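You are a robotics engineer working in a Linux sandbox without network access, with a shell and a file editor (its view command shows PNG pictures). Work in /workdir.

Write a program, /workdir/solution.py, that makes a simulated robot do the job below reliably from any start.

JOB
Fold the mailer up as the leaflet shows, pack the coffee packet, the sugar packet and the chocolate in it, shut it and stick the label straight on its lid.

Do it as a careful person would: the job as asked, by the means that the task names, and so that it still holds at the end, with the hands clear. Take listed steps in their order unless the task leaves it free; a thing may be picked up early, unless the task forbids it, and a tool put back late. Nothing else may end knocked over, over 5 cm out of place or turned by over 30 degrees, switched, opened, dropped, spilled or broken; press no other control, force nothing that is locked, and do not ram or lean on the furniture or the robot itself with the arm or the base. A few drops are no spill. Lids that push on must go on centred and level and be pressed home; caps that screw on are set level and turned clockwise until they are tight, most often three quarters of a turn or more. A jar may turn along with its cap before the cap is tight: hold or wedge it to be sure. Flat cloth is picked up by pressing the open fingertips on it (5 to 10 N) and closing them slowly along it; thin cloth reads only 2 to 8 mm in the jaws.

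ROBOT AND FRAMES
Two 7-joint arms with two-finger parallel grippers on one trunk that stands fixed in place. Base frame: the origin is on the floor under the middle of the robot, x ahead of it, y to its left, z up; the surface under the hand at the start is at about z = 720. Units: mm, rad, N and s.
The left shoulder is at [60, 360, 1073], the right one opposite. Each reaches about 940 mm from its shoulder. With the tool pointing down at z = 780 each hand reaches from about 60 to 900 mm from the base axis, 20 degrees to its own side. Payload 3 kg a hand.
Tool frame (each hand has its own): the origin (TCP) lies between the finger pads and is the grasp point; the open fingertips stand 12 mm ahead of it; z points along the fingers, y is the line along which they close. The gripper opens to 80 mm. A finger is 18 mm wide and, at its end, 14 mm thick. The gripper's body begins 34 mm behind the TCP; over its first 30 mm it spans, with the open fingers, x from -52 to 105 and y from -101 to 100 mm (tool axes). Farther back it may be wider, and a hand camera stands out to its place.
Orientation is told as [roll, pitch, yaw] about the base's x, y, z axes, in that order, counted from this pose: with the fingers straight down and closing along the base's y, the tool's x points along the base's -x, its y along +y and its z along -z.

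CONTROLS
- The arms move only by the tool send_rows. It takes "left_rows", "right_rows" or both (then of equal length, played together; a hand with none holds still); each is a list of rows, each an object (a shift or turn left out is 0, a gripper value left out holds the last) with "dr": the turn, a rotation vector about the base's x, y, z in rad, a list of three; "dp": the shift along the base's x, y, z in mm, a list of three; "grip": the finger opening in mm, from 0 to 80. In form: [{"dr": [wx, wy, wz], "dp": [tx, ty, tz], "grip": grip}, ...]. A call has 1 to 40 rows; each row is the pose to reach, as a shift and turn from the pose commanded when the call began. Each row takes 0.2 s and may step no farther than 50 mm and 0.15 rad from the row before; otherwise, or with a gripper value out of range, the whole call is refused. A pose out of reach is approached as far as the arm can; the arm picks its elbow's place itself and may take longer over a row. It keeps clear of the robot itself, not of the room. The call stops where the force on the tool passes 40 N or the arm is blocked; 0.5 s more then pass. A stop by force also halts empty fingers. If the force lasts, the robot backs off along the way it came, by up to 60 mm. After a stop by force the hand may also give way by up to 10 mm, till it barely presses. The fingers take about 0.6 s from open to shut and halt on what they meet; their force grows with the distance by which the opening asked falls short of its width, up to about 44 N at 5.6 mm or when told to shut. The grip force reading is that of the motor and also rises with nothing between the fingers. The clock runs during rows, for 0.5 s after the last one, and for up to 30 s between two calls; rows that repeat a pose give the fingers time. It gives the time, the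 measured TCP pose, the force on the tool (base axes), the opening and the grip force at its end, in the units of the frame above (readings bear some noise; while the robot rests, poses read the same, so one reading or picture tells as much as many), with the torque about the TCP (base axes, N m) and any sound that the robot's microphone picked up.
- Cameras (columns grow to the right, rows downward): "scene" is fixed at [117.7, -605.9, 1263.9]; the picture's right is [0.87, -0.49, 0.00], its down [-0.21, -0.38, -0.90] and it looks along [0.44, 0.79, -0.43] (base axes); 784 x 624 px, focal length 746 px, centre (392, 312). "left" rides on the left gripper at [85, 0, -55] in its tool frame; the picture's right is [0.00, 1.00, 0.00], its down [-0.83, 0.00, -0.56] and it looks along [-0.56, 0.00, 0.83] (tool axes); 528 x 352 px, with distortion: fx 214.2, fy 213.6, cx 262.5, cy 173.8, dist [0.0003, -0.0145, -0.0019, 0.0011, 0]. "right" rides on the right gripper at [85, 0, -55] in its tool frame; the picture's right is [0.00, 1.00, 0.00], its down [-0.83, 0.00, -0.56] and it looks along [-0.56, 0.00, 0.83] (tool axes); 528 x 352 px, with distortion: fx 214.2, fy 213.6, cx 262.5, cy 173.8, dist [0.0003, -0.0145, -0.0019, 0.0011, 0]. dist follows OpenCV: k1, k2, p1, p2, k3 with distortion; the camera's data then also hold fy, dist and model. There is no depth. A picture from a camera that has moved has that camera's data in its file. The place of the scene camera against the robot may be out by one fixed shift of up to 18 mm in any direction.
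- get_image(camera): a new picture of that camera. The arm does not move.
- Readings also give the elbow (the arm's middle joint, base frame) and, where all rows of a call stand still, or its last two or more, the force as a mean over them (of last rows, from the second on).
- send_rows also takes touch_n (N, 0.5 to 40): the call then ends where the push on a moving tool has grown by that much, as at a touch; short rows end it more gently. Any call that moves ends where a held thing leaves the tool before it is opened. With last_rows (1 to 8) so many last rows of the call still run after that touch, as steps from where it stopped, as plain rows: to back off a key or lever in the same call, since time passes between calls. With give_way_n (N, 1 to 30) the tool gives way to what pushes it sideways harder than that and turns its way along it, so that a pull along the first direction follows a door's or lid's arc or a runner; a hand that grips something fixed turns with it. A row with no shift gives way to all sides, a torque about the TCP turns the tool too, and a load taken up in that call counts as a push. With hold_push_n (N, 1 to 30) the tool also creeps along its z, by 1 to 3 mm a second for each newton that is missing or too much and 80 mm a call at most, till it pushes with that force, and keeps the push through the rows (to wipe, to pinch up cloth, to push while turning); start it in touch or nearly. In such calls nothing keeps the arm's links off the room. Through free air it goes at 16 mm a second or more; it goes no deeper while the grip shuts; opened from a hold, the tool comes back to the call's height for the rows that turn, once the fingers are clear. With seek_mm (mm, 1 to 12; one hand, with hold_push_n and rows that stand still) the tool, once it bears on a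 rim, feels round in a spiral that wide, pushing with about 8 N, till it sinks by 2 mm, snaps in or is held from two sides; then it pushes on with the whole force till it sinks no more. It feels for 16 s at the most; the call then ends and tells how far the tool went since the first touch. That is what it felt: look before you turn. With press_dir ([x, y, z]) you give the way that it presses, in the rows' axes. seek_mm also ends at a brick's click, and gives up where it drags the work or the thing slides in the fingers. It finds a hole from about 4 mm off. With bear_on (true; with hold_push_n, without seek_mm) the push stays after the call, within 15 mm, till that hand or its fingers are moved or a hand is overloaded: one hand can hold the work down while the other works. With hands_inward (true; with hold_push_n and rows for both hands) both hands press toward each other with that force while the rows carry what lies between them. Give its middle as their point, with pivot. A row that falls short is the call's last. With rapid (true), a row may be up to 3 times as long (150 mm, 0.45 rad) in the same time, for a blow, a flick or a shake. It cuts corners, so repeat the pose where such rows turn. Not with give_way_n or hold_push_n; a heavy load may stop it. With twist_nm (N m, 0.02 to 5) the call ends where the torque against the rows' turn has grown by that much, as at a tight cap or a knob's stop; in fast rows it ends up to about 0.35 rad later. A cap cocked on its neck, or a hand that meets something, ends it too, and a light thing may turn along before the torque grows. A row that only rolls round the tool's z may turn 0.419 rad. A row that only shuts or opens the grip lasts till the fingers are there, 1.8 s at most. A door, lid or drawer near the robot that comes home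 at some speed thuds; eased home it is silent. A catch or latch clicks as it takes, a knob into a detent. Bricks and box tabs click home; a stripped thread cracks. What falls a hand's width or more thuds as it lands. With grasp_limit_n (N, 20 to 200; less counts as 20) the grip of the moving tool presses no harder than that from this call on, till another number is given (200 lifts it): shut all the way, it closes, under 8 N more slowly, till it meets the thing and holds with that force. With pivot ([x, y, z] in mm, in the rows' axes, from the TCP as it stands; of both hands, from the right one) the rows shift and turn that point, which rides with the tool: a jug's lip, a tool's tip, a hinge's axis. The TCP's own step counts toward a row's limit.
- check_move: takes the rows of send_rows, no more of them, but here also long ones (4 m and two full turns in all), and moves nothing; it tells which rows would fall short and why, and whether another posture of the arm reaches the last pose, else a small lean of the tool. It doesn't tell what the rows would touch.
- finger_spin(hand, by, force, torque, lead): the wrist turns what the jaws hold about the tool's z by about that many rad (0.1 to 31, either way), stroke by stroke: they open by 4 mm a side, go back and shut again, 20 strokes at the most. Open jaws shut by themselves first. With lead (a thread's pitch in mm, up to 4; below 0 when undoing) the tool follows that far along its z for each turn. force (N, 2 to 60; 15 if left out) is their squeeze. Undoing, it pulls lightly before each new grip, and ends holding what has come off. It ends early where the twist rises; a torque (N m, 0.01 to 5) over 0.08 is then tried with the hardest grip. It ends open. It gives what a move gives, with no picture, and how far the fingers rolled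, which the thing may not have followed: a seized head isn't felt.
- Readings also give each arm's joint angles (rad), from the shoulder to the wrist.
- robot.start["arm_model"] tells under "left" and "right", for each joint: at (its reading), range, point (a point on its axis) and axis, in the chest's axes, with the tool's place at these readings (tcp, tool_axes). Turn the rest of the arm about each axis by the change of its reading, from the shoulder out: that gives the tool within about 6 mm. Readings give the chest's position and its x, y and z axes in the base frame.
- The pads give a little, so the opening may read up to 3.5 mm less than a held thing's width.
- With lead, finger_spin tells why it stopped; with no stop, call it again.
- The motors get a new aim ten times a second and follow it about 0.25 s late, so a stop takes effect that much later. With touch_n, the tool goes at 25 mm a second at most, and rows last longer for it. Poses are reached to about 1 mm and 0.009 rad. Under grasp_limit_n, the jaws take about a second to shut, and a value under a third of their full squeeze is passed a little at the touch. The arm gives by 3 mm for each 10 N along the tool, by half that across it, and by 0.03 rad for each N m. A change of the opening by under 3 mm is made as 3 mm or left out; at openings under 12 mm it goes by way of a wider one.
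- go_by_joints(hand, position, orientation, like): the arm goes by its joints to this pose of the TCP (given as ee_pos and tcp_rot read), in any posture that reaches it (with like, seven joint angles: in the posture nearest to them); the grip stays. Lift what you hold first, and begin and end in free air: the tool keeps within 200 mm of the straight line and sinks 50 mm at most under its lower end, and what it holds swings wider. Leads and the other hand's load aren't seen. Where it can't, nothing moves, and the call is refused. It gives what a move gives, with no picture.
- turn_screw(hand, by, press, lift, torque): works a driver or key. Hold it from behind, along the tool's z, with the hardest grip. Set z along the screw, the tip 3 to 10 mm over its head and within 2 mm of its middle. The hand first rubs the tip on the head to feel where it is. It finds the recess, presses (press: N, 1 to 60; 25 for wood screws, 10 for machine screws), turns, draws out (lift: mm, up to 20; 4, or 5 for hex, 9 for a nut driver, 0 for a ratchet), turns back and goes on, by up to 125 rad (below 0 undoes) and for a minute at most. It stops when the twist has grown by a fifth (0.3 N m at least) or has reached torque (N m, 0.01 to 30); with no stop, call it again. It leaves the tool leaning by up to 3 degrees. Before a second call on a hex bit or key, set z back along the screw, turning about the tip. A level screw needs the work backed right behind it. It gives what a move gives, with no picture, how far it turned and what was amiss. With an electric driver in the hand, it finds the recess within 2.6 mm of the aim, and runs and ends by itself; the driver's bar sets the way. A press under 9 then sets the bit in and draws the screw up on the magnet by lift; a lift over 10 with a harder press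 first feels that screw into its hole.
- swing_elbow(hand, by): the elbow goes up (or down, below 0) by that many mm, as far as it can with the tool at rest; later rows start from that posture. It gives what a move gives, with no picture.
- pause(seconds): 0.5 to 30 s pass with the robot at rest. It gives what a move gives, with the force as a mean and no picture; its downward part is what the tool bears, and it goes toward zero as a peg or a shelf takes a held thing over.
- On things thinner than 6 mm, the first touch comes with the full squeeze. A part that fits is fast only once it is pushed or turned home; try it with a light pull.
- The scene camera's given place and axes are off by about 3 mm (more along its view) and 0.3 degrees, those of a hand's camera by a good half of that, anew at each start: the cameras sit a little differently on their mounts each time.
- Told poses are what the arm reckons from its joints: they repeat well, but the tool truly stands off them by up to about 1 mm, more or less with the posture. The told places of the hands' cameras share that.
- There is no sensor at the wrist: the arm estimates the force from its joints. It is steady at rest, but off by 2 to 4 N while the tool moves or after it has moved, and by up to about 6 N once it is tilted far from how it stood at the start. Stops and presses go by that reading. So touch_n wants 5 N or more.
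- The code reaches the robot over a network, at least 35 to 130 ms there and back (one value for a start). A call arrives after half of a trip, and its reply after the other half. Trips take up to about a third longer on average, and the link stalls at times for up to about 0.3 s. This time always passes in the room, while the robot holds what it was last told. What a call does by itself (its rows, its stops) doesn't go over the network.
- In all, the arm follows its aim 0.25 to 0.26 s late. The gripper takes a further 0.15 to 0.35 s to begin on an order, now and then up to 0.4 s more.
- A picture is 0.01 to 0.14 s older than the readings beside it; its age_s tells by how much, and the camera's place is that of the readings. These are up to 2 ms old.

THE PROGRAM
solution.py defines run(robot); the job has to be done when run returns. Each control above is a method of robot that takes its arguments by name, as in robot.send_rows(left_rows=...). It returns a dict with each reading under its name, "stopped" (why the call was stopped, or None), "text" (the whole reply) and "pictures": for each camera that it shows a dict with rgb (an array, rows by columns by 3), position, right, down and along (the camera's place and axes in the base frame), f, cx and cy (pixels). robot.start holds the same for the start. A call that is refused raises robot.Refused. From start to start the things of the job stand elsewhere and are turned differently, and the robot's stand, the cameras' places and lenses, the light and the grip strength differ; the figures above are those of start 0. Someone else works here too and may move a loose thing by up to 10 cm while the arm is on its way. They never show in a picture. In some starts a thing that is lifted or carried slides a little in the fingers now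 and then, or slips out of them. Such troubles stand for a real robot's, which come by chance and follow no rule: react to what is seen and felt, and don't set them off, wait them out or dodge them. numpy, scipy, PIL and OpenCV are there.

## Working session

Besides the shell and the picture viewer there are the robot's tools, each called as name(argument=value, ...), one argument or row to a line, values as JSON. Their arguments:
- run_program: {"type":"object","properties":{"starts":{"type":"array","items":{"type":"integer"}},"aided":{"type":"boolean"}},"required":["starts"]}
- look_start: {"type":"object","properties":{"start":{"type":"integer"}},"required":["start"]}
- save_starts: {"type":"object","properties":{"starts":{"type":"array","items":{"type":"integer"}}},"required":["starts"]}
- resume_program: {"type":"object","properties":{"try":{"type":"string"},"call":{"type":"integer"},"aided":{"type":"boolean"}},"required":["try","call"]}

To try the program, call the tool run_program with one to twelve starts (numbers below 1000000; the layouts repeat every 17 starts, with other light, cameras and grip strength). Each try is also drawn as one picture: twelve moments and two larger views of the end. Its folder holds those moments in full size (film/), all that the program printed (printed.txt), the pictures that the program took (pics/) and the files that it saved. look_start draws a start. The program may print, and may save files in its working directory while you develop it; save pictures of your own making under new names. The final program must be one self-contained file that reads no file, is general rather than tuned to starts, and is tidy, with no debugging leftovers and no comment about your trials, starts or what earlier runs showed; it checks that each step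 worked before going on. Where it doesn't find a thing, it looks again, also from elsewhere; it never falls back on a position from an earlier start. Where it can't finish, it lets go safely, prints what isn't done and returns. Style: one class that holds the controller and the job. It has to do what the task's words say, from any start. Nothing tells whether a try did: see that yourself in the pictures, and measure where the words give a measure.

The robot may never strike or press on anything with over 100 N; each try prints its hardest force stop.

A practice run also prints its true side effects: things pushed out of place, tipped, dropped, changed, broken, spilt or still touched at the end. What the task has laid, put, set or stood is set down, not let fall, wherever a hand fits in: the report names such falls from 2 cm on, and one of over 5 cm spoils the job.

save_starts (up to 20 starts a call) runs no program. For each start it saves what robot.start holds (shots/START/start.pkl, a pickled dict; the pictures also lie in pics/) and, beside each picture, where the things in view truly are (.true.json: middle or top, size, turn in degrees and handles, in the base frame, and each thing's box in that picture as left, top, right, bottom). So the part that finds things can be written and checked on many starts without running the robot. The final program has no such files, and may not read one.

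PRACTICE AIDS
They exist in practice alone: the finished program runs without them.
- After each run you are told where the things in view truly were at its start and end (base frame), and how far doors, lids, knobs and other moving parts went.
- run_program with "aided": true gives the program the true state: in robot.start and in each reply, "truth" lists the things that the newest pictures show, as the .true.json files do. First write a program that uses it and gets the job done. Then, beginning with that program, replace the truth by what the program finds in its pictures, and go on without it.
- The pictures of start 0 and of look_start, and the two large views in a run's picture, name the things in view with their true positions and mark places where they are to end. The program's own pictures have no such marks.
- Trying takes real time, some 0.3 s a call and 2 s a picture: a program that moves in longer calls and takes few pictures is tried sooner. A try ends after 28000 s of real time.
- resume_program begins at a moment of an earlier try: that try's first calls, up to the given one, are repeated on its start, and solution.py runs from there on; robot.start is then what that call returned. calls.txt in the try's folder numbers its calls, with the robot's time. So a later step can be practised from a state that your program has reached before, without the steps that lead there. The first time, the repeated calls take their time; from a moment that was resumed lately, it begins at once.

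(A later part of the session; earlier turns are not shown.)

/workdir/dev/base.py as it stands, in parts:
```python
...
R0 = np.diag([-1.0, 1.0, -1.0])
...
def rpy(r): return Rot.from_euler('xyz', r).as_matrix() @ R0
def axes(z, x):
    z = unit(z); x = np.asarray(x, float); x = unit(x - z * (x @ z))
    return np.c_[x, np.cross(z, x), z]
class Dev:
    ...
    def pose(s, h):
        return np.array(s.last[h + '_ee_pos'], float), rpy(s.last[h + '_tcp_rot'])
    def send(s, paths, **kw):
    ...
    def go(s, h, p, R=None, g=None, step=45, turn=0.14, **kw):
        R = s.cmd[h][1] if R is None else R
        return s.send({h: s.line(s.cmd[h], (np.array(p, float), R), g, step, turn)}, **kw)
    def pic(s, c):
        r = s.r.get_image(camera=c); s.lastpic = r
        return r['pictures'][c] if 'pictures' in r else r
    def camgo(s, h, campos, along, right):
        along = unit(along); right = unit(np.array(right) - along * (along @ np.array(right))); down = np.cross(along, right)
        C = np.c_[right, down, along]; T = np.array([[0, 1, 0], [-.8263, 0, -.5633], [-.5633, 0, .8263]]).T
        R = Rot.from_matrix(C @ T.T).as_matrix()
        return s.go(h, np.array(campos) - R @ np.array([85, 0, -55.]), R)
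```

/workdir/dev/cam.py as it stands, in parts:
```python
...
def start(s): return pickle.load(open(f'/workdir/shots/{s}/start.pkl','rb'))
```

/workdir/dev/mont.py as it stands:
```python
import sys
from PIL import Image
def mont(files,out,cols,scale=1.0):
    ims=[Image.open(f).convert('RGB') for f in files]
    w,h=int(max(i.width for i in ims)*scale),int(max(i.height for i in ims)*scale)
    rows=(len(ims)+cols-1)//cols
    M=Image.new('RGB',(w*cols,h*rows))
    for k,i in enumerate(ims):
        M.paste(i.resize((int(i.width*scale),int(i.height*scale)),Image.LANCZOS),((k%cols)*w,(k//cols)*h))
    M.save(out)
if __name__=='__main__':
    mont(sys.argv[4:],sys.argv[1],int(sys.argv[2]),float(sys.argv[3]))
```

View /workdir/view/a.png

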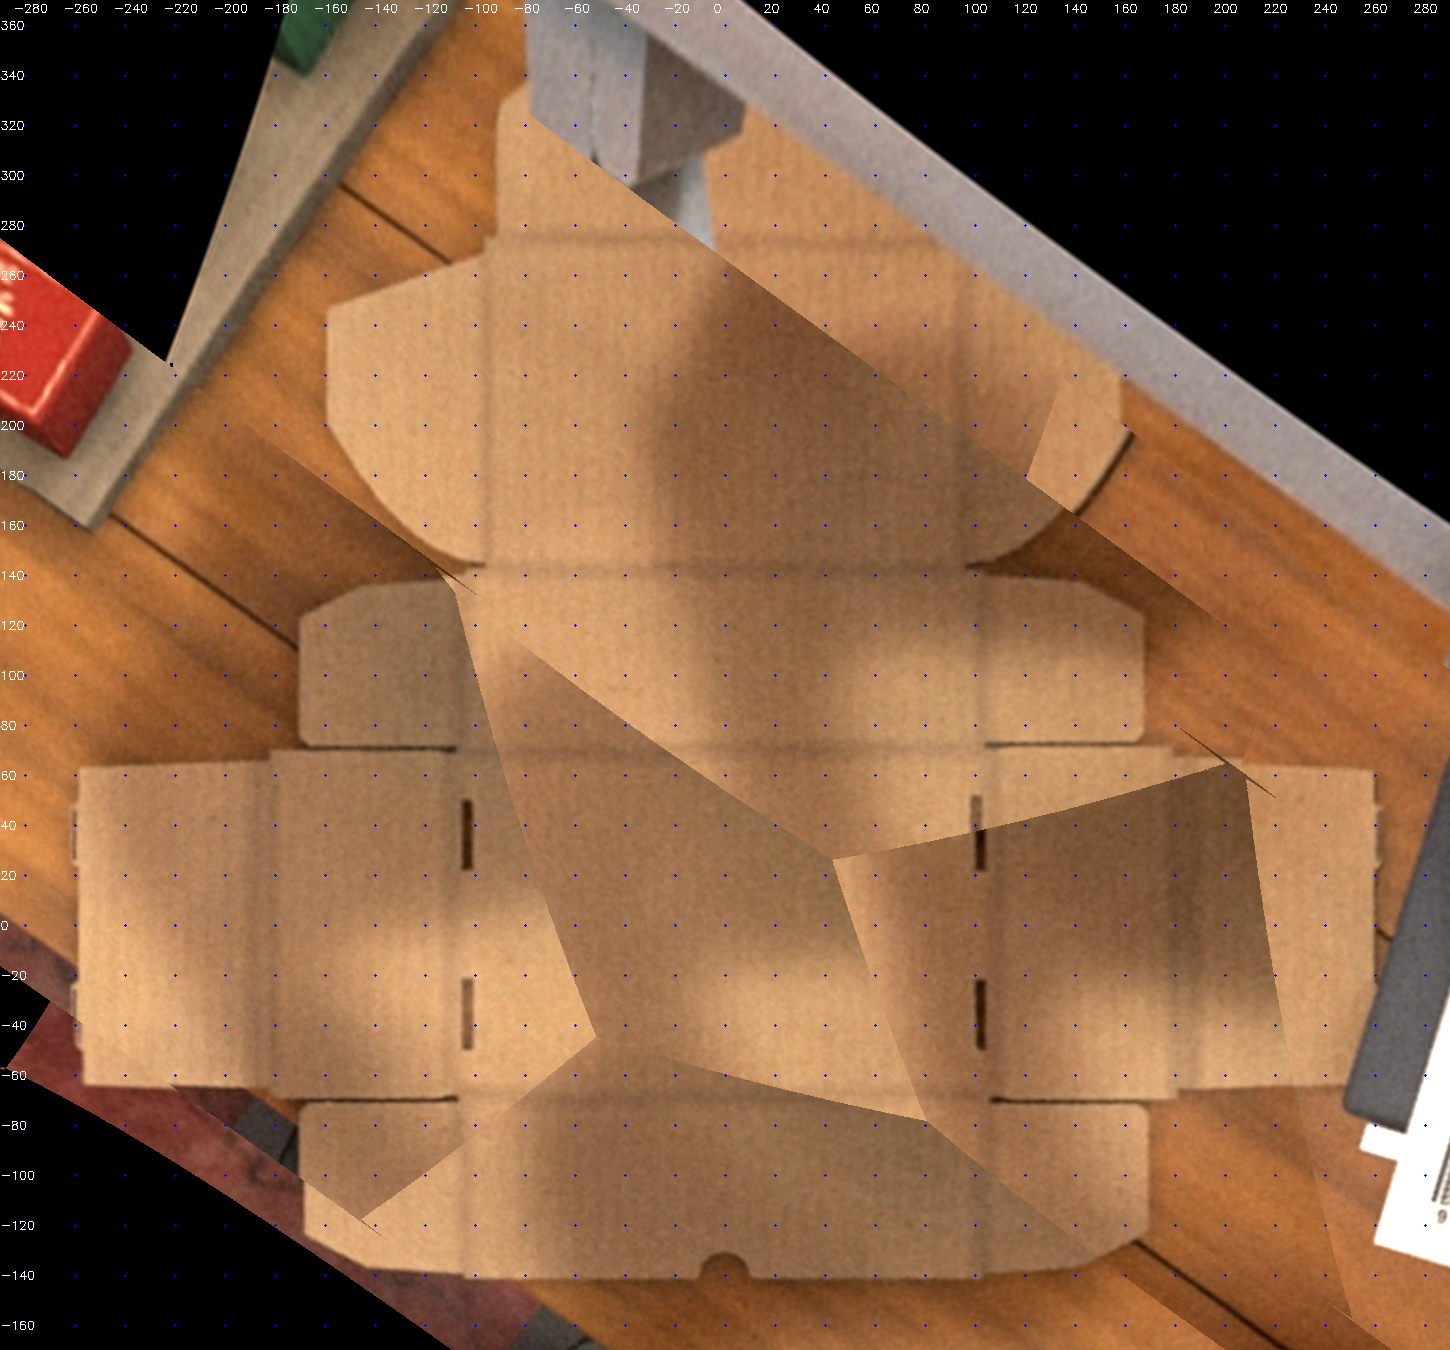

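```bash
cd /workdir; cat > dev/e1.py <<'E'
def run(robot):
    d = Dev(robot)
    P=np.array([480,-20,950.])
    d.go('right',P,R0)
    # left camera looks horizontally toward -y
    def view(dist,dz=20):
        r=d.camgo('left',P+[0,dist,dz],[0,-1,0],[1,0,0])
        print([l for l in r['text'].split('\n') if 'reach' in l], r['left_ee_pos'], r['left_tcp_rot'])
        d.pic('left')
    d.go('left',[450,389,1000],rpy([0,0,-1.57]))
    view(260,40)
    d.go('right',P,rpy([0,0,-1.57]))
    d.pic('left')
    view(140,0)
    d.go('right',P,rpy([0,0,-1.57]),g=0); d.go('right',P,g=0)
    d.pic('left')
    view(260,40)
    d.go('right',P,rpy([0,0,0]),g=0)
    d.pic('scene')
    d.go('left',[450,389,1000],R0)
    Q=np.array([400,-200,780.])
    for r in [(0,0,0),(0,.2,0),(0,.4,0),(0,.6,0),(0,.8,0),(0,1.0,0),(0,-.2,0),(0,-.4,0),(0.15,0,0),(0.3,0,0),(-0.15,0,0),(-0.3,0,0)]:
        d.go('right',Q,rpy(r))
        d.go('right',Q-[0,0,35])
        o=d.go('right',Q-[0,0,65],step=2,touch_n=6)
        print(r,o['right_ee_pos'],o['right_tcp_rot'],o['right_contact_force'],o['right_wrist_torque'],o['right_gripper_width'])
        d.go('right',Q)
E
cat dev/base.py dev/e1.py > solution.py
```

```text
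(no output)
```

run_program(
  starts=[0],
  aided=true,
)

```text
start 0: the program ran to its end; ended at 87 s after 64 calls; force stops 3, the hardest at 92 N; side effects: none; picture: runs/004_start0/film.png
truly, at the start (base frame, mm): mailer middle [459.0, 109.0, 721.0], turned -54.0 degrees; coffee packet middle [476.0, 484.0, 738.0], turned -85.0 degrees; mailer inside top [462.0, 111.0, 723.0], turned -54.0 degrees; sugar packet middle [564.0, 487.0, 737.0], turned -90.0 degrees; chocolate middle [652.0, 490.0, 736.0], turned -86.0 degrees; label middle [600.0, -202.0, 795.0], turned -71.0 degrees; mailer front wall middle [373.0, 48.0, 721.0], turned to 0.0 degrees (shut 90.0, open 0.0); mailer left back ear middle [464.0, 281.0, 721.0], turned to 0.0 degrees (shut 90.0, open 0.0); mailer left lid wing middle [557.0, 333.0, 721.0], turned to 0.0 degrees (shut 90.0, open 0.0); mailer right front ear middle [454.0, -62.0, 721.0], turned to -0.0 degrees (shut 90.0, open 0.0); order board middle [571.0, 487.0, 735.0], turned -88.0 degrees; mailer left inner wall middle [328.0, 291.0, 721.0], turned to 0.0 degrees (shut 90.0, open 0.0); mailer right outer wall middle [543.0, -9.0, 721.0], turned to 0.0 degrees (shut 90.0, open 0.0); mailer left wall top middle [351.0, 259.0, 721.0], turned to 0.0 degrees (shut 90.0, open 0.0); mailer left outer wall middle [374.0, 227.0, 721.0], turned to 0.0 degrees (shut 90.0, open 0.0); mailer left front ear middle [294.0, 159.0, 721.0], turned to -0.0 degrees (shut 90.0, open 0.0)
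truly, at the end (base frame, mm): mailer middle [459.0, 109.0, 721.0], turned -54.0 degrees; coffee packet middle [476.0, 484.0, 738.0], turned -85.0 degrees; sugar packet middle [564.0, 487.0, 737.0], turned -90.0 degrees; chocolate middle [652.0, 490.0, 736.0], turned -86.0 degrees; label middle [600.0, -202.0, 795.0], turned -71.0 degrees; mailer right front ear middle [454.0, -62.0, 721.0], turned to -0.0 degrees (shut 90.0, open 0.0); label feeder middle [625.0, -193.0, 757.0], turned -71.0 degrees; mailer right inner wall middle [590.0, -73.0, 721.0], turned to 0.0 degrees (shut 90.0, open 0.0); mailer right wall top middle [567.0, -41.0, 721.0], turned to 0.0 degrees (shut 90.0, open 0.0); mailer right outer wall middle [543.0, -9.0, 721.0], turned to 0.0 degrees (shut 90.0, open 0.0); mailer front wall middle [373.0, 48.0, 721.0], turned to 0.0 degrees (shut 90.0, open 0.0); mailer left inner wall middle [328.0, 291.0, 721.0], turned to 0.0 degrees (shut 90.0, open 0.0); order board middle [571.0, 487.0, 735.0], turned -88.0 degrees; mailer left wall top middle [351.0, 259.0, 721.0], turned to 0.0 degrees (shut 90.0, open 0.0); mailer left outer wall middle [374.0, 227.0, 721.0], turned to 0.0 degrees (shut 90.0, open 0.0); mailer right back ear middle [623.0, 59.0, 721.0], turned to 0.0 degrees (shut 90.0, open 0.0)
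truly, parts that move: mailer front wall turns from 90 (shut) to 0 (open) degrees: 0 at the start, 0 to 0 on the way, 0 at the end; mailer left back ear turns from 90 (shut) to 0 (open) degrees: 0 at the start, 0 to 0 on the way, 0 at the end; mailer left lid wing turns from 90 (shut) to 0 (open) degrees: 0 at the start, 0 to 0 on the way, 0 at the end; mailer right front ear turns from 90 (shut) to 0 (open) degrees: -0 at the start, -0 to -0 on the way, -0 at the end; mailer left inner wall turns from 90 (shut) to 0 (open) degrees: 0 at the start, 0 to 0 on the way, 0 at the end; mailer right outer wall turns from 90 (shut) to 0 (open) degrees: 0 at the start, 0 to 0 on the way, 0 at the end; mailer left wall top turns from 90 (shut) to 0 (open) degrees: 0 at the start, 0 to 0 on the way, 0 at the end; mailer left outer wall turns from 90 (shut) to 0 (open) degrees: 0 at the start, 0 to 0 on the way, 0 at the end
401.1, -199.7, 734.9] [0.004, 0.401, -0.002] [-1.1, -1.4, 0.1] [0.14, -0.14, -0.14] 0.0
STOP stopped in row 7 (right hand): the force on the tool changed by as much as was asked; the commanded pose now lies on the row's line, as far along as the tool got
(0, 0.6, 0) [399.1, -199.9, 735.1] [-0.005, 0.602, 0.004] [-0.3, -1.4, 1.2] [-0.03, -0.1, -0.08] 0.0
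STOP stopped in row 7 (right hand): the force on the tool changed by as much as was asked; the commanded pose now lies on the row's line, as far along as the tool got
(0, 0.8, 0) [400.4, -200.6, 735.0] [0.003, 0.801, 0.002] [-2.1, -1.0, 2.9] [-0.04, -0.32, 0.01] 0.0
STOP stopped in row 1 (right hand): the force on the tool passed its limit at 92 N (the readings are from after the stop); the commanded pose is now the measured one
STOP stopped in row 2 (right hand): the force on the tool changed by as much as was asked; the commanded pose now lies on the row's line, as far along as the tool got
(0, 1.0, 0) [399.4, -199.0, 756.2] [0.002, 0.989, 0.004] [-2.2, -1.8, 3.0] [-0.11, -0.37, -0.09] 0.0
STOP stopped in row 8 (right hand): the force on the tool changed by as much as was asked; the commanded pose now lies on the row's line, as far along as the tool got
(0, -0.2, 0) [400.2, -199.8, 733.8] [0.002, -0.192, -0.002] [-0.9, -2.5, -1.5] [0.29, -0.18, 0.09] 0.0
(0, -0.4, 0) [400.3, -199.5, 738.7] [-0.007, -0.4, 0.002] [-0.8, -2.0, -0.5] [0.4, -0.02, -0.06] 0.0
STOP stopped in row 7 (right hand): the force on the tool changed by as much as was asked; the commanded pose now lies on the row's line, as far along as the tool got
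(0.15, 0, 0) [400.8, -200.1, 734.3] [0.148, 0.005, -0.004] [0.2, -1.3, 0.4] [0.15, 0.03, 0.05] 0.0
STOP stopped in row 6 (right hand): the force on the tool changed by as much as was asked; the commanded pose now lies on the row's line, as far along as the tool got
(0.3, 0, 0) [399.6, -200.2, 735.9] [0.298, -0.002, 0.007] [0.6, -1.9, -0.7] [0.21, 0.12, 0.21] 0.0
STOP stopped in row 7 (right hand): the force on the tool changed by as much as was asked; the commanded pose now lies on the row's line, as far along as the tool got
(-0.15, 0, 0) [399.8, -199.5, 734.3] [-0.147, 0.0, -0.005] [-0.2, -1.6, -0.6] [0.23, 0.17, -0.13] 0.0
STOP stopped in row 6 (right hand): the force on the tool changed by as much as was asked; the commanded pose now lies on the row's line, as far along as the tool got
(-0.3, 0, 0) [399.8, -200.3, 736.1] [-0.295, -0.002, 0.002] [-2.2, -1.7, -1.2] [0.18, -0.18, -0.05] 0.0
```

```bash
cd /workdir; head -24 runs/004_start0/printed.txt; ls runs/004_start0/pics; python3 dev/mont.py view/a.png 2 1.5 $(ls runs/004_start0/pics/*left.png | tail -n +2)
```

```text
[] [480.1, 146.7, 1029.9] [0.004, -0.972, -1.571]
STOP stopped in row 3 (right hand): the force on the tool passed its limit at 42 N (the readings are from after the stop) (hand on the other arm); the commanded pose is now the measured one
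[] [485.2, 46.1, 994.4] [-0.004, -0.974, -1.562]
[] [479.4, 148.0, 1030.0] [0.009, -0.967, -1.576]
STOP stopped in row 8 (right hand): the force on the tool passed its limit at 40 N (the readings are from after the stop); the commanded pose is now the measured one
(0, 0, 0) [399.7, -199.4, 732.2] [0.0, 0.0, -0.003] [-0.8, -1.0, -0.7] [0.09, -0.12, -0.18] 0.0
STOP stopped in row 7 (right hand): the force on the tool changed by as much as was asked; the commanded pose now lies on the row's line, as far along as the tool got
(0, 0.2, 0) [399.6, -201.1, 733.7] [0.0, 0.197, -0.002] [0.5, -2.9, 1.0] [0.19, 0.05, -0.02] 0.0
STOP stopped in row 8 (right hand): the force on the tool changed by as much as was asked; the commanded pose now lies on the row's line, as far along as the tool got
(0, 0.4, 0) [401.1, -199.7, 734.9] [0.004, 0.401, -0.002] [-1.1, -1.4, 0.1] [0.14, -0.14, -0.14] 0.0
STOP stopped in row 7 (right hand): the force on the tool changed by as much as was asked; the commanded pose now lies on the row's line, as far along as the tool got
(0, 0.6, 0) [399.1, -199.9, 735.1] [-0.005, 0.602, 0.004] [-0.3, -1.4, 1.2] [-0.03, -0.1, -0.08] 0.0
STOP stopped in row 7 (right hand): the force on the tool changed by as much as was asked; the commanded pose now lies on the row's line, as far along as the tool got
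(0, 0.8, 0) [400.4, -200.6, 735.0] [0.003, 0.801, 0.002] [-2.1, -1.0, 2.9] [-0.04, -0.32, 0.01] 0.0
STOP stopped in row 1 (right hand): the force on the tool passed its limit at 92 N (the readings are from after the stop); the commanded pose is now the measured one
STOP stopped in row 2 (right hand): the force on the tool changed by as much as was asked; the commanded pose now lies on the row's line, as far along as the tool got
(0, 1.0, 0) [399.4, -199.0, 756.2] [0.002, 0.989, 0.004] [-2.2, -1.8, 3.0] [-0.11, -0.37, -0.09] 0.0
STOP stopped in row 8 (right hand): the force on the tool changed by as much as was asked; the commanded pose now lies on the row's line, as far along as the tool got
(0, -0.2, 0) [400.2, -199.8, 733.8] [0.002, -0.192, -0.002] [-0.9, -2.5, -1.5] [0.29, -0.18, 0.09] 0.0
(0, -0.4, 0) [400.3, -199.5, 738.7] [-0.007, -0.4, 0.002] [-0.8, -2.0, -0.5] [0.4, -0.02, -0.06] 0.0
STOP stopped in row 7 (right hand): the force on the tool changed by as much as was asked; the commanded pose now lies on the row's line, as far along as the tool got
(0.15, 0, 0) [400.8, -200.1, 734.3] [0.148, 0.005, -0.004] [0.2, -1.3, 0.4] [0.15, 0.03, 0.05] 0.0
STOP stopped in row 6 (right hand): the force on the tool changed by as much as was asked; the commanded pose now lies on the row's line, as far along as the tool got
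(0.3, 0, 0) [399.6, -200.2, 735.9] [0.298, -0.002, 0.007] [0.6, -1.9, -0.7] [0.21, 0.12, 0.21] 0.0
000_left.json
000_left.png
000_right.json
000_right.png
000_scene.json
000_scene.png
005_left.json
005_left.png
007_left.json
007_left.png
010_left.json
010_left.png
013_left.json
013_left.png
015_left.json
015_left.png
018_scene.json
018_scene.png
```

View /workdir/view/a.png

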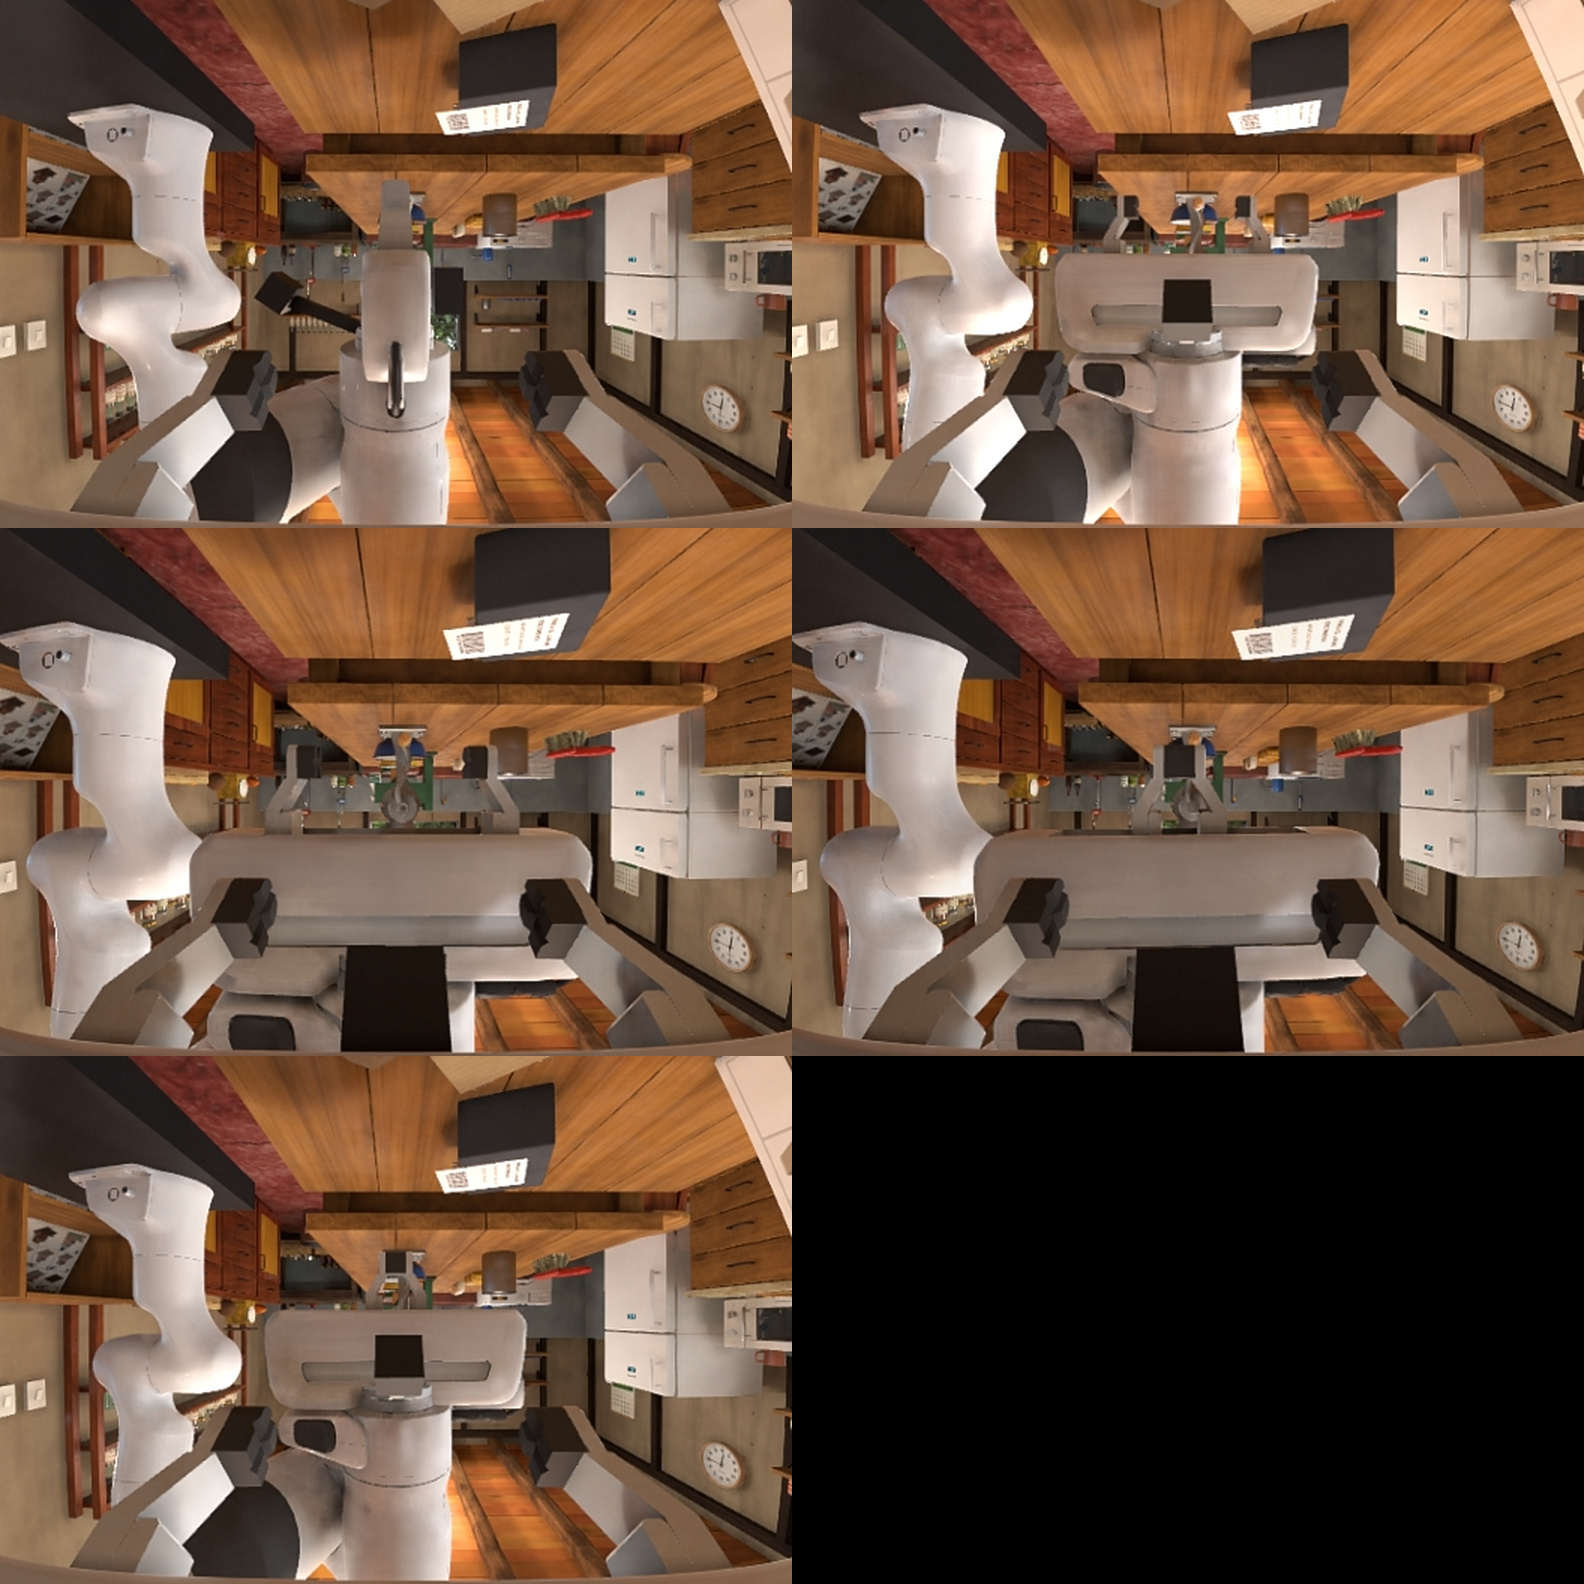

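View /workdir/runs/004_start0/film.png

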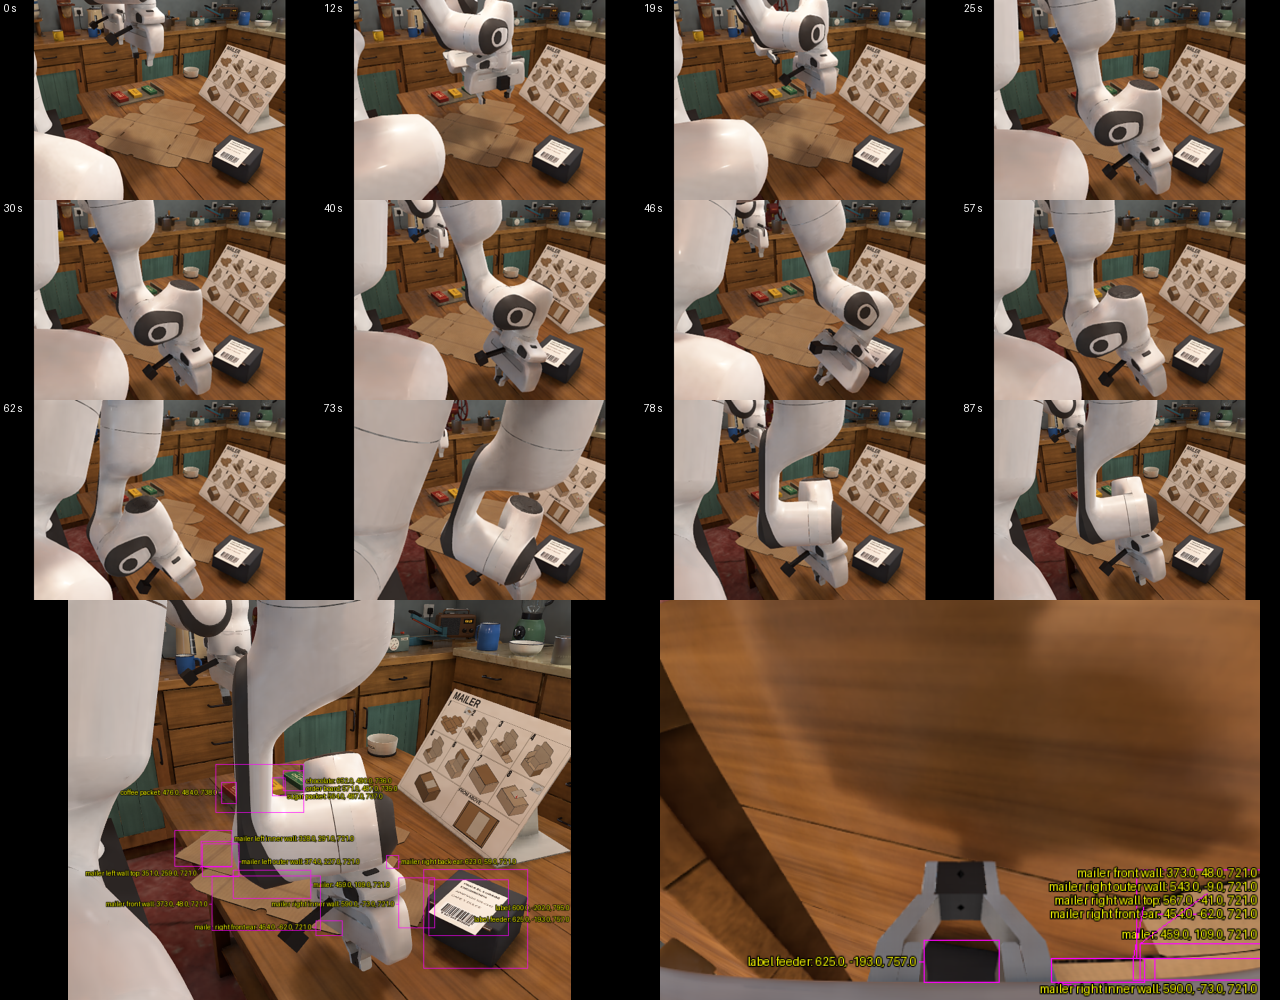

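```bash
cd /workdir; pip list 2>/dev/null | head -30; which gcc g++ cc; cat >> dev/base.py <<'E'
    # ---- mailer frame helpers (aided)
    def truth(s, cams=('scene',), show=True):
        T = {}
        for c in cams:
            s.pic(c)
            for t in s.lastpic['truth']: T[t['name']] = t
        if show:
            print('  T', {n.replace('mailer ', ''): t['now'] for n, t in T.items() if 'now' in t and abs(t['now']) > 0.4}, (T['mailer']['centre'], T['mailer']['yaw'], T['mailer']['tilt']) if 'mailer' in T else None)
        return T
    def setframe(s, c, yaw):
        s.c = np.array([c[0], c[1], 720.]); s.M = Rot.from_euler('z', yaw, degrees=True).as_matrix()
    def W(s, p): return s.c + s.M @ np.array(p, float)
    def WR(s, z, x): return s.M @ axes(z, x)
    def rep(s, h, tag=''):
        p, R = s.pose(h)
        print(tag, h, 't', s.last['time'], 'p', s.M.T @ (p - s.c), 'F', s.M.T @ np.array(s.last[h + '_contact_force']), 'w', s.last[h + '_gripper_width'], [l for l in s.last['text'].split('\n') if 'reach' in l or 'sound' in l or 'heard' in l])
    def mgo(s, h, p, R=None, **kw):
        return s.go(h, s.W(p), R, **kw)
E
cat > dev/e1.py <<'E'
def run(robot):
    d = Dev(robot)
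    print(type(robot.start['truth']))
    T={t['name']:t for t in robot.start['truth']}
    d.setframe(T['mailer']['centre'],T['mailer']['yaw'])
    RL=d.WR([0.35,-0.35,-1],[0.7,-0.7,0]) 
    RL=d.WR([0.3,-0.3,-1],[-1,-1,0])
    RL=d.WR([0.0,-0.4,-1],[0,1,0])
    RR=d.WR([0,0,-1],[0,-1,0])
    d.mgo('right',[90,-160,120],RR,g=0)
    d.mgo('left',[-200,50,200],d.WR([0,0,-1],[-1,0,0]),g=0)
    d.mgo('left',[-80,50,60],RL)
    d.mgo('left',[-80,50,25])
    d.mgo('left',[-80,50,10],step=2,touch_n=6); d.rep('left')
    d.send({'left':[(*d.cmd['left'],None)]*5},hold_push_n=15,bear_on=True,press_dir=[0,0,-1]); d.rep('left')
    d.cmd['left']=d.pose('left')
    d.mgo('right',[70,-158,25]); d.mgo('right',[70,-158,8],step=2,touch_n=6); d.rep('right')
    z=d.pose('right')[0][2]-720+0.3
    d.mgo('right',[70,-158,z]); d.rep('right')
    d.mgo('right',[70,-140,z],step=1,touch_n=6); d.rep('right')
    y=(d.M.T@(d.pose('right')[0]-d.c))[1]
    d.truth(('scene','right'))
    Rr=72.5
    def P(a,ex=1.0): 
        a=np.radians(a); return d.W([70,y+Rr*(1-np.cos(a))+ex,z+Rr*np.sin(a)])
    a0=0
    for a1 in (10,20,30,45,60):
        d.send({'right':[(P(a),RR,None) for a in np.linspace(a0,a1,6)]}); d.rep('right',a1); d.rep('left'); a0=a1
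        d.truth(('scene','right'))
    d.go('right',P(60,-50)); d.truth(('scene','right'))
    robot.pause(seconds=10); d.truth(('right',))
E
cat dev/base.py dev/e1.py > solution.py
```

```text
which: no gcc in (/usr/local/sbin:/usr/local/bin:/usr/sbin:/usr/bin:/sbin:/bin)
which: no g++ in (/usr/local/sbin:/usr/local/bin:/usr/sbin:/usr/bin:/sbin:/bin)
which: no cc in (/usr/local/sbin:/usr/local/bin:/usr/sbin:/usr/bin:/sbin:/bin)
```

run_program(
  starts=[7],
  aided=true,
)

```text
start 7: the program ran to its end; ended at 40 s after 32 calls; force stops 0; side effects: parcel is still touched; picture: runs/005_start7/film.png
truly, at the start (base frame, mm): mailer middle [485.0, -36.0, 721.0], turned -91.0 degrees; coffee packet middle [521.0, 327.0, 738.0], turned -94.0 degrees; mailer inside top [489.0, -36.0, 723.0], turned -91.0 degrees; sugar packet middle [608.0, 315.0, 737.0], turned -99.0 degrees; chocolate middle [695.0, 304.0, 736.0], turned -95.0 degrees; label middle [667.0, -465.0, 795.0], turned -89.0 degrees; order board middle [615.0, 315.0, 735.0], turned -97.0 degrees; mailer right outer wall middle [482.0, -181.0, 721.0], turned to 0.0 degrees (shut 90.0, open 0.0); mailer left inner wall middle [490.0, 188.0, 721.0], turned to 0.0 degrees (shut 90.0, open 0.0); mailer right wall top middle [481.0, -221.0, 721.0], turned to 0.0 degrees (shut 90.0, open 0.0); mailer right back ear middle [587.0, -175.0, 721.0], turned to 0.0 degrees (shut 90.0, open 0.0); mailer left wall top middle [490.0, 149.0, 721.0], turned to 0.0 degrees (shut 90.0, open 0.0); mailer right inner wall middle [480.0, -260.0, 721.0], turned to 0.0 degrees (shut 90.0, open 0.0); mailer right front ear middle [378.0, -170.0, 721.0], turned to -0.0 degrees (shut 90.0,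 open 0.0); mailer back wall middle [591.0, -38.0, 721.0], turned to -0.0 degrees (shut 90.0, open 0.0); mailer left outer wall middle [489.0, 109.0, 721.0], turned to 0.0 degrees (shut 90.0, open 0.0)
truly, at the end (base frame, mm): mailer middle [486.0, -36.0, 721.0], turned -91.0 degrees; coffee packet middle [521.0, 327.0, 738.0], turned -94.0 degrees; mailer inside top [490.0, -37.0, 723.0], turned -91.0 degrees; sugar packet middle [608.0, 315.0, 737.0], turned -99.0 degrees; chocolate middle [695.0, 304.0, 736.0], turned -95.0 degrees; label middle [667.0, -465.0, 795.0], turned -89.0 degrees; mailer left back ear middle [594.0, 97.0, 722.0], turned to 0.0 degrees (shut 90.0, open 0.0); mailer left outer wall middle [490.0, 109.0, 722.0], turned to 0.0 degrees (shut 90.0, open 0.0); mailer back wall middle [592.0, -39.0, 721.0], turned to 0.0 degrees (shut 90.0, open 0.0); mailer right front ear middle [379.0, -170.0, 722.0], turned to 0.0 degrees (shut 90.0, open 0.0); mailer front wall middle [381.0, -34.0, 722.0], turned to 0.0 degrees (shut 90.0, open 0.0); mailer left wall top middle [491.0, 148.0, 722.0], turned to -0.0 degrees (shut 90.0, open 0.0); mailer left inner wall middle [491.0, 188.0, 722.0], turned to -0.0 degrees (shut 90.0, open 0.0); mailer left front ear middle [385.0, 102.0, 722.0], turned to 0.0 degrees (shut 90.0, open 0.0); mailer left lid wing middle [699.0, 83.0, 722.0], turned to 0.0 degrees (shut 90.0, open 0.0); mailer lid middle [695.0, -41.0, 721.0], turned to -0.0 degrees (shut 90.0, open 0.0)
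truly, parts that move: mailer right outer wall turns from 90 (shut) to 0 (open) degrees: 0 at the start, 0 to 0 on the way, -0 at the end; mailer left inner wall turns from 90 (shut) to 0 (open) degrees: 0 at the start, 0 to 0 on the way, -0 at the end; mailer right wall top turns from 90 (shut) to 0 (open) degrees: 0 at the start, 0 to 0 on the way, 0 at the end; mailer right back ear turns from 90 (shut) to 0 (open) degrees: 0 at the start, 0 to 0 on the way, 0 at the end; mailer left wall top turns from 90 (shut) to 0 (open) degrees: 0 at the start, 0 to 0 on the way, -0 at the end; mailer right inner wall turns from 90 (shut) to 0 (open) degrees: 0 at the start, 0 to 0 on the way, 0 at the end; mailer right front ear turns from 90 (shut) to 0 (open) degrees: -0 at the start, -0 to -0 on the way, 0 at the end; mailer back wall turns from 90 (shut) to 0 (open) degrees: -0 at the start, -0 to -0 on the way, 0 at the end
<class 'list'>
STOP stopped in row 6 (left hand): the force on the tool changed by as much as was asked; the commanded pose now lies on the row's line, as far along as the tool got
 left t 10.5 p [-79.7  50.3  18. ] F [ 0.1  2.2 -0.2] w 0.0 []
 left t 12.0 p [-79.5  50.6  17.7] F [-2.5 -1.4 14.4] w 0.0 []
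 right t 15.5 p [  70.2 -158.4    7.8] F [-0.3 -0.6  0.1] w 0.0 []
 right t 16.3 p [  70.3 -158.6    7.8] F [-0.3 -0.6  0. ] w 0.0 []
STOP stopped in row 8 (right hand): the force on the tool changed by as much as was asked; the commanded pose now lies on the row's line, as far along as the tool got
 right t 18.5 p [  70.2 -152.9    8.6] F [-0.6 -0.9  0.2] w 0.0 []
  T {} ([486.0, -36.0, 721.0], -91.0, 0)
10 right t 20.4 p [  70.3 -150.8   20. ] F [-0.7 -2.4 -0.8] w 0.0 []
 left t 20.4 p [-79.5  50.7  17.7] F [-2.4 -1.  13.8] w 0.0 []
  T {} ([486.0, -36.0, 721.0], -91.0, 0)
20 right t 22.3 p [  70.1 -147.3   32.7] F [-0.3 -0.7 -1.8] w 0.0 []
 left t 22.3 p [-79.5  50.7  17.7] F [-2.4 -0.7 13.6] w 0.0 []
  T {} ([486.0, -36.0, 721.0], -91.0, 0)
30 right t 24.1 p [  70.7 -141.8   43.5] F [ 0.9 -0.5 -0.4] w 0.0 []
 left t 24.1 p [-79.4  50.7  17.7] F [-2.1 -0.8 13.7] w 0.0 []
  T {} ([486.0, -36.0, 721.0], -91.0, 0)
45 right t 26.0 p [  70.1 -130.6   58.7] F [ 0.1 -1.1 -1.5] w 0.0 []
 left t 26.0 p [-79.4  50.7  17.7] F [-2.8 -1.7 14.9] w 0.0 []
  T {} ([486.0, -36.0, 721.0], -91.0, 0)
60 right t 27.9 p [  70.5 -115.7   70.5] F [-0.7 -2.1 -0.8] w 0.0 []
 left t 27.9 p [-79.4  50.8  17.7] F [-3.2 -2.7 17.4] w 0.0 []
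  T {} ([486.0, -36.0, 722.0], -91.0, 0)
  T {} ([486.0, -36.0, 721.0], -91.0, 0)
  T {} ([486.0, -36.0, 721.0], -91.0, 0)
```

```bash
cd /workdir; python3 - <<'E'
s=open('dev/e1.py').read()
s=s.replace("d.mgo('right',[70,-158,25]); d.mgo('right',[70,-158,8],step=2,touch_n=6); d.rep('right')\n    z=d.pose('right')[0][2]-720+0.3","d.mgo('right',[70,-158,25]); z=12.6")
open('dev/e1.py','w').write(s)
E
cat dev/base.py dev/e1.py > solution.py
cat > dev/tail.sh <<'E'
#!/bin/bash
ls -d /workdir/runs/* | tail -1
E
chmod +x dev/tail.sh
```

```text
(no output)
```

run_program(
  starts=[7],
  aided=true,
)

```text
start 7: the program ran to its end; ended at 39 s after 31 calls; force stops 0; side effects: parcel is still touched; picture: runs/006_start7/film.png
truly, at the start (base frame, mm): mailer middle [485.0, -36.0, 721.0], turned -91.0 degrees; coffee packet middle [521.0, 327.0, 738.0], turned -94.0 degrees; mailer inside top [489.0, -36.0, 723.0], turned -91.0 degrees; sugar packet middle [608.0, 315.0, 737.0], turned -99.0 degrees; chocolate middle [695.0, 304.0, 736.0], turned -95.0 degrees; label middle [667.0, -465.0, 795.0], turned -89.0 degrees; order board middle [615.0, 315.0, 735.0], turned -97.0 degrees; mailer right outer wall middle [482.0, -181.0, 721.0], turned to 0.0 degrees (shut 90.0, open 0.0); mailer left inner wall middle [490.0, 188.0, 721.0], turned to 0.0 degrees (shut 90.0, open 0.0); mailer right wall top middle [481.0, -221.0, 721.0], turned to 0.0 degrees (shut 90.0, open 0.0); mailer right back ear middle [587.0, -175.0, 721.0], turned to 0.0 degrees (shut 90.0, open 0.0); mailer left wall top middle [490.0, 149.0, 721.0], turned to 0.0 degrees (shut 90.0, open 0.0); mailer right inner wall middle [480.0, -260.0, 721.0], turned to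 0.0 degrees (shut 90.0, open 0.0); mailer right front ear middle [378.0, -170.0, 721.0], turned to -0.0 degrees (shut 90.0, open 0.0); mailer back wall middle [591.0, -38.0, 721.0], turned to -0.0 degrees (shut 90.0, open 0.0); mailer left outer wall middle [489.0, 109.0, 721.0], turned to 0.0 degrees (shut 90.0, open 0.0)
truly, at the end (base frame, mm): mailer middle [489.0, -38.0, 721.0], turned -90.0 degrees; coffee packet middle [521.0, 327.0, 738.0], turned -94.0 degrees; mailer inside top [493.0, -38.0, 723.0], turned -90.0 degrees; sugar packet middle [608.0, 315.0, 737.0], turned -99.0 degrees; chocolate middle [695.0, 304.0, 736.0], turned -95.0 degrees; label middle [667.0, -465.0, 795.0], turned -89.0 degrees; mailer left back ear middle [593.0, 98.0, 722.0], turned to 0.0 degrees (shut 90.0, open 0.0); mailer left outer wall middle [489.0, 107.0, 722.0], turned to 0.0 degrees (shut 90.0, open 0.0); mailer back wall middle [595.0, -38.0, 721.0], turned to 0.0 degrees (shut 90.0, open 0.0); mailer front wall middle [384.0, -38.0, 722.0], turned to 1.1 degrees (shut 90.0, open 0.0); mailer left wall top middle [489.0, 147.0, 722.0], turned to -0.0 degrees (shut 90.0, open 0.0); mailer right front ear middle [385.0, -174.0, 722.0], turned to 0.0 degrees (shut 90.0, open 0.0); mailer left inner wall middle [489.0, 186.0, 722.0], turned to -0.0 degrees (shut 90.0, open 0.0); mailer left front ear middle [385.0, 99.0, 722.0], turned to 0.0 degrees (shut 90.0, open 0.0); mailer left lid wing middle [699.0, 87.0, 722.0], turned to 0.0 degrees (shut 90.0, open 0.0); mailer lid middle [698.0, -38.0, 721.0], turned to -0.0 degrees (shut 90.0, open 0.0)
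truly, parts that move: mailer right outer wall turns from 90 (shut) to 0 (open) degrees: 0 at the start, 0 to 0 on the way, 0 at the end; mailer left inner wall turns from 90 (shut) to 0 (open) degrees: 0 at the start, 0 to 0 on the way, -0 at the end; mailer right wall top turns from 90 (shut) to 0 (open) degrees: 0 at the start, 0 to 0 on the way, 0 at the end; mailer right back ear turns from 90 (shut) to 0 (open) degrees: 0 at the start, 0 to 0 on the way, 0 at the end; mailer left wall top turns from 90 (shut) to 0 (open) degrees: 0 at the start, 0 to 0 on the way, -0 at the end; mailer right inner wall turns from 90 (shut) to 0 (open) degrees: 0 at the start, 0 to 0 on the way, 0 at the end; mailer right front ear turns from 90 (shut) to 0 (open) degrees: -0 at the start, -0 to -0 on the way, 0 at the end; mailer back wall turns from 90 (shut) to 0 (open) degrees: -0 at the start, -0 to -0 on the way, 0 at the end
<class 'list'>
STOP stopped in row 6 (left hand): the force on the tool changed by as much as was asked; the commanded pose now lies on the row's line, as far along as the tool got
 left t 10.5 p [-79.7  50.3  18. ] F [ 0.1  2.2 -0.2] w 0.0 []
 left t 12.0 p [-79.5  50.6  17.7] F [-2.5 -1.4 14.4] w 0.0 []
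 right t 13.9 p [  70.9 -158.5   12.4] F [-0.9  0.9  0.2] w 0.0 []
STOP stopped in row 16 (right hand): the force on the tool changed by as much as was asked; the commanded pose now lies on the row's line, as far along as the tool got
 right t 17.6 p [  71.  -147.2   13.1] F [-1.4 -0.3  0.7] w 0.0 []
  T {} ([488.0, -38.0, 722.0], -90.0, 0)
10 right t 19.5 p [  69.9 -144.6   24.4] F [-0.3 -0.9 -0.4] w 0.0 []
 left t 19.5 p [-79.5  51.9  17.4] F [-1.8  0.3 15.7] w 0.0 []
  T {'front wall': 1.1} ([489.0, -38.0, 722.0], -90.0, 0)
20 right t 21.4 p [  69.1 -141.3   36.6] F [ 1.5 -0.2 -0.7] w 0.0 []
 left t 21.4 p [-79.5  51.9  17.4] F [-1.3  0.4 15.6] w 0.0 []
  T {'front wall': 1.1} ([489.0, -38.0, 722.0], -90.0, 0)
30 right t 23.2 p [  69.7 -136.4   47.7] F [ 1.5 -1.1 -1.1] w 0.0 []
 left t 23.2 p [-79.5  51.9  17.4] F [-1.5  0.5 15.5] w 0.0 []
  T {'front wall': 1.1} ([489.0, -38.0, 721.0], -90.0, 0)
45 right t 25.1 p [  69.3 -124.4   63.3] F [-0.9  0.1 -0.6] w 0.0 []
 left t 25.1 p [-79.5  51.9  17.4] F [-1.8  0.1 16.4] w 0.0 []
  T {'front wall': 1.1} ([489.0, -38.0, 721.0], -90.0, 0)
60 right t 27.0 p [  68.9 -109.3   74.8] F [ 1.2 -1.2 -0.6] w 0.0 []
 left t 27.0 p [-79.5  51.9  17.4] F [-1.2  0.6 15.4] w 0.0 []
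  T {'front wall': 1.1} ([489.0, -38.0, 721.0], -90.0, 0)
  T {'front wall': 1.1} ([489.0, -38.0, 721.0], -90.0, 0)
  T {'front wall': 1.1} ([489.0, -38.0, 721.0], -90.0, 0)
```

```bash
cd /workdir; cat > dev/e1.py <<'E'
def run(robot):
    d = Dev(robot)
    T={t['name']:t for t in robot.start['truth']}
    d.setframe(T['mailer']['centre'],T['mailer']['yaw'])
    RL=d.WR([0.0,-0.3,-1],[0,1,0])
    RR=d.WR([0,0,-1],[0,-1,0])
    d.mgo('right',[120,-200,150],RR,g=0)
    d.mgo('left',[-200,50,200],d.WR([0,0,-1],[-1,0,0]),g=80)
    d.mgo('left',[0,55,60],RL)
    d.mgo('left',[0,55,25])
    d.mgo('left',[0,55,10],step=2,touch_n=6); d.rep('left')
    d.send({'left':[(*d.cmd['left'],None)]*5},hold_push_n=20,bear_on=True,press_dir=[0,0,-1]); d.rep('left')
    d.cmd['left']=d.pose('left')
    X=26
    d.mgo('right',[X,-158,25]); z=12.4
    d.mgo('right',[X,-158,z]); d.rep('right')
    d.mgo('right',[X,-140,z],step=1,touch_n=6); d.rep('right')
    y=(d.M.T@(d.pose('right')[0]-d.c))[1]
    d.truth(('right',))
    Rr=72.5
    def P(a,ex=1.0): 
        a=np.radians(a); return d.W([X,y+Rr*(1-np.cos(a))+ex,z+Rr*np.sin(a)])
    a0=0
    for a1 in (0,3,6,10,20,30,45,60):
        d.send({'right':[(P(a),RR,None) for a in np.linspace(a0,a1,6)]}); d.rep('right',a1); a0=a1
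        d.truth(('right',))
    d.go('right',P(60,-50)); d.truth(('right',))
    robot.pause(seconds=10); d.truth(('right',))
E
cat dev/base.py dev/e1.py > solution.py
```

```text
(no output)
```

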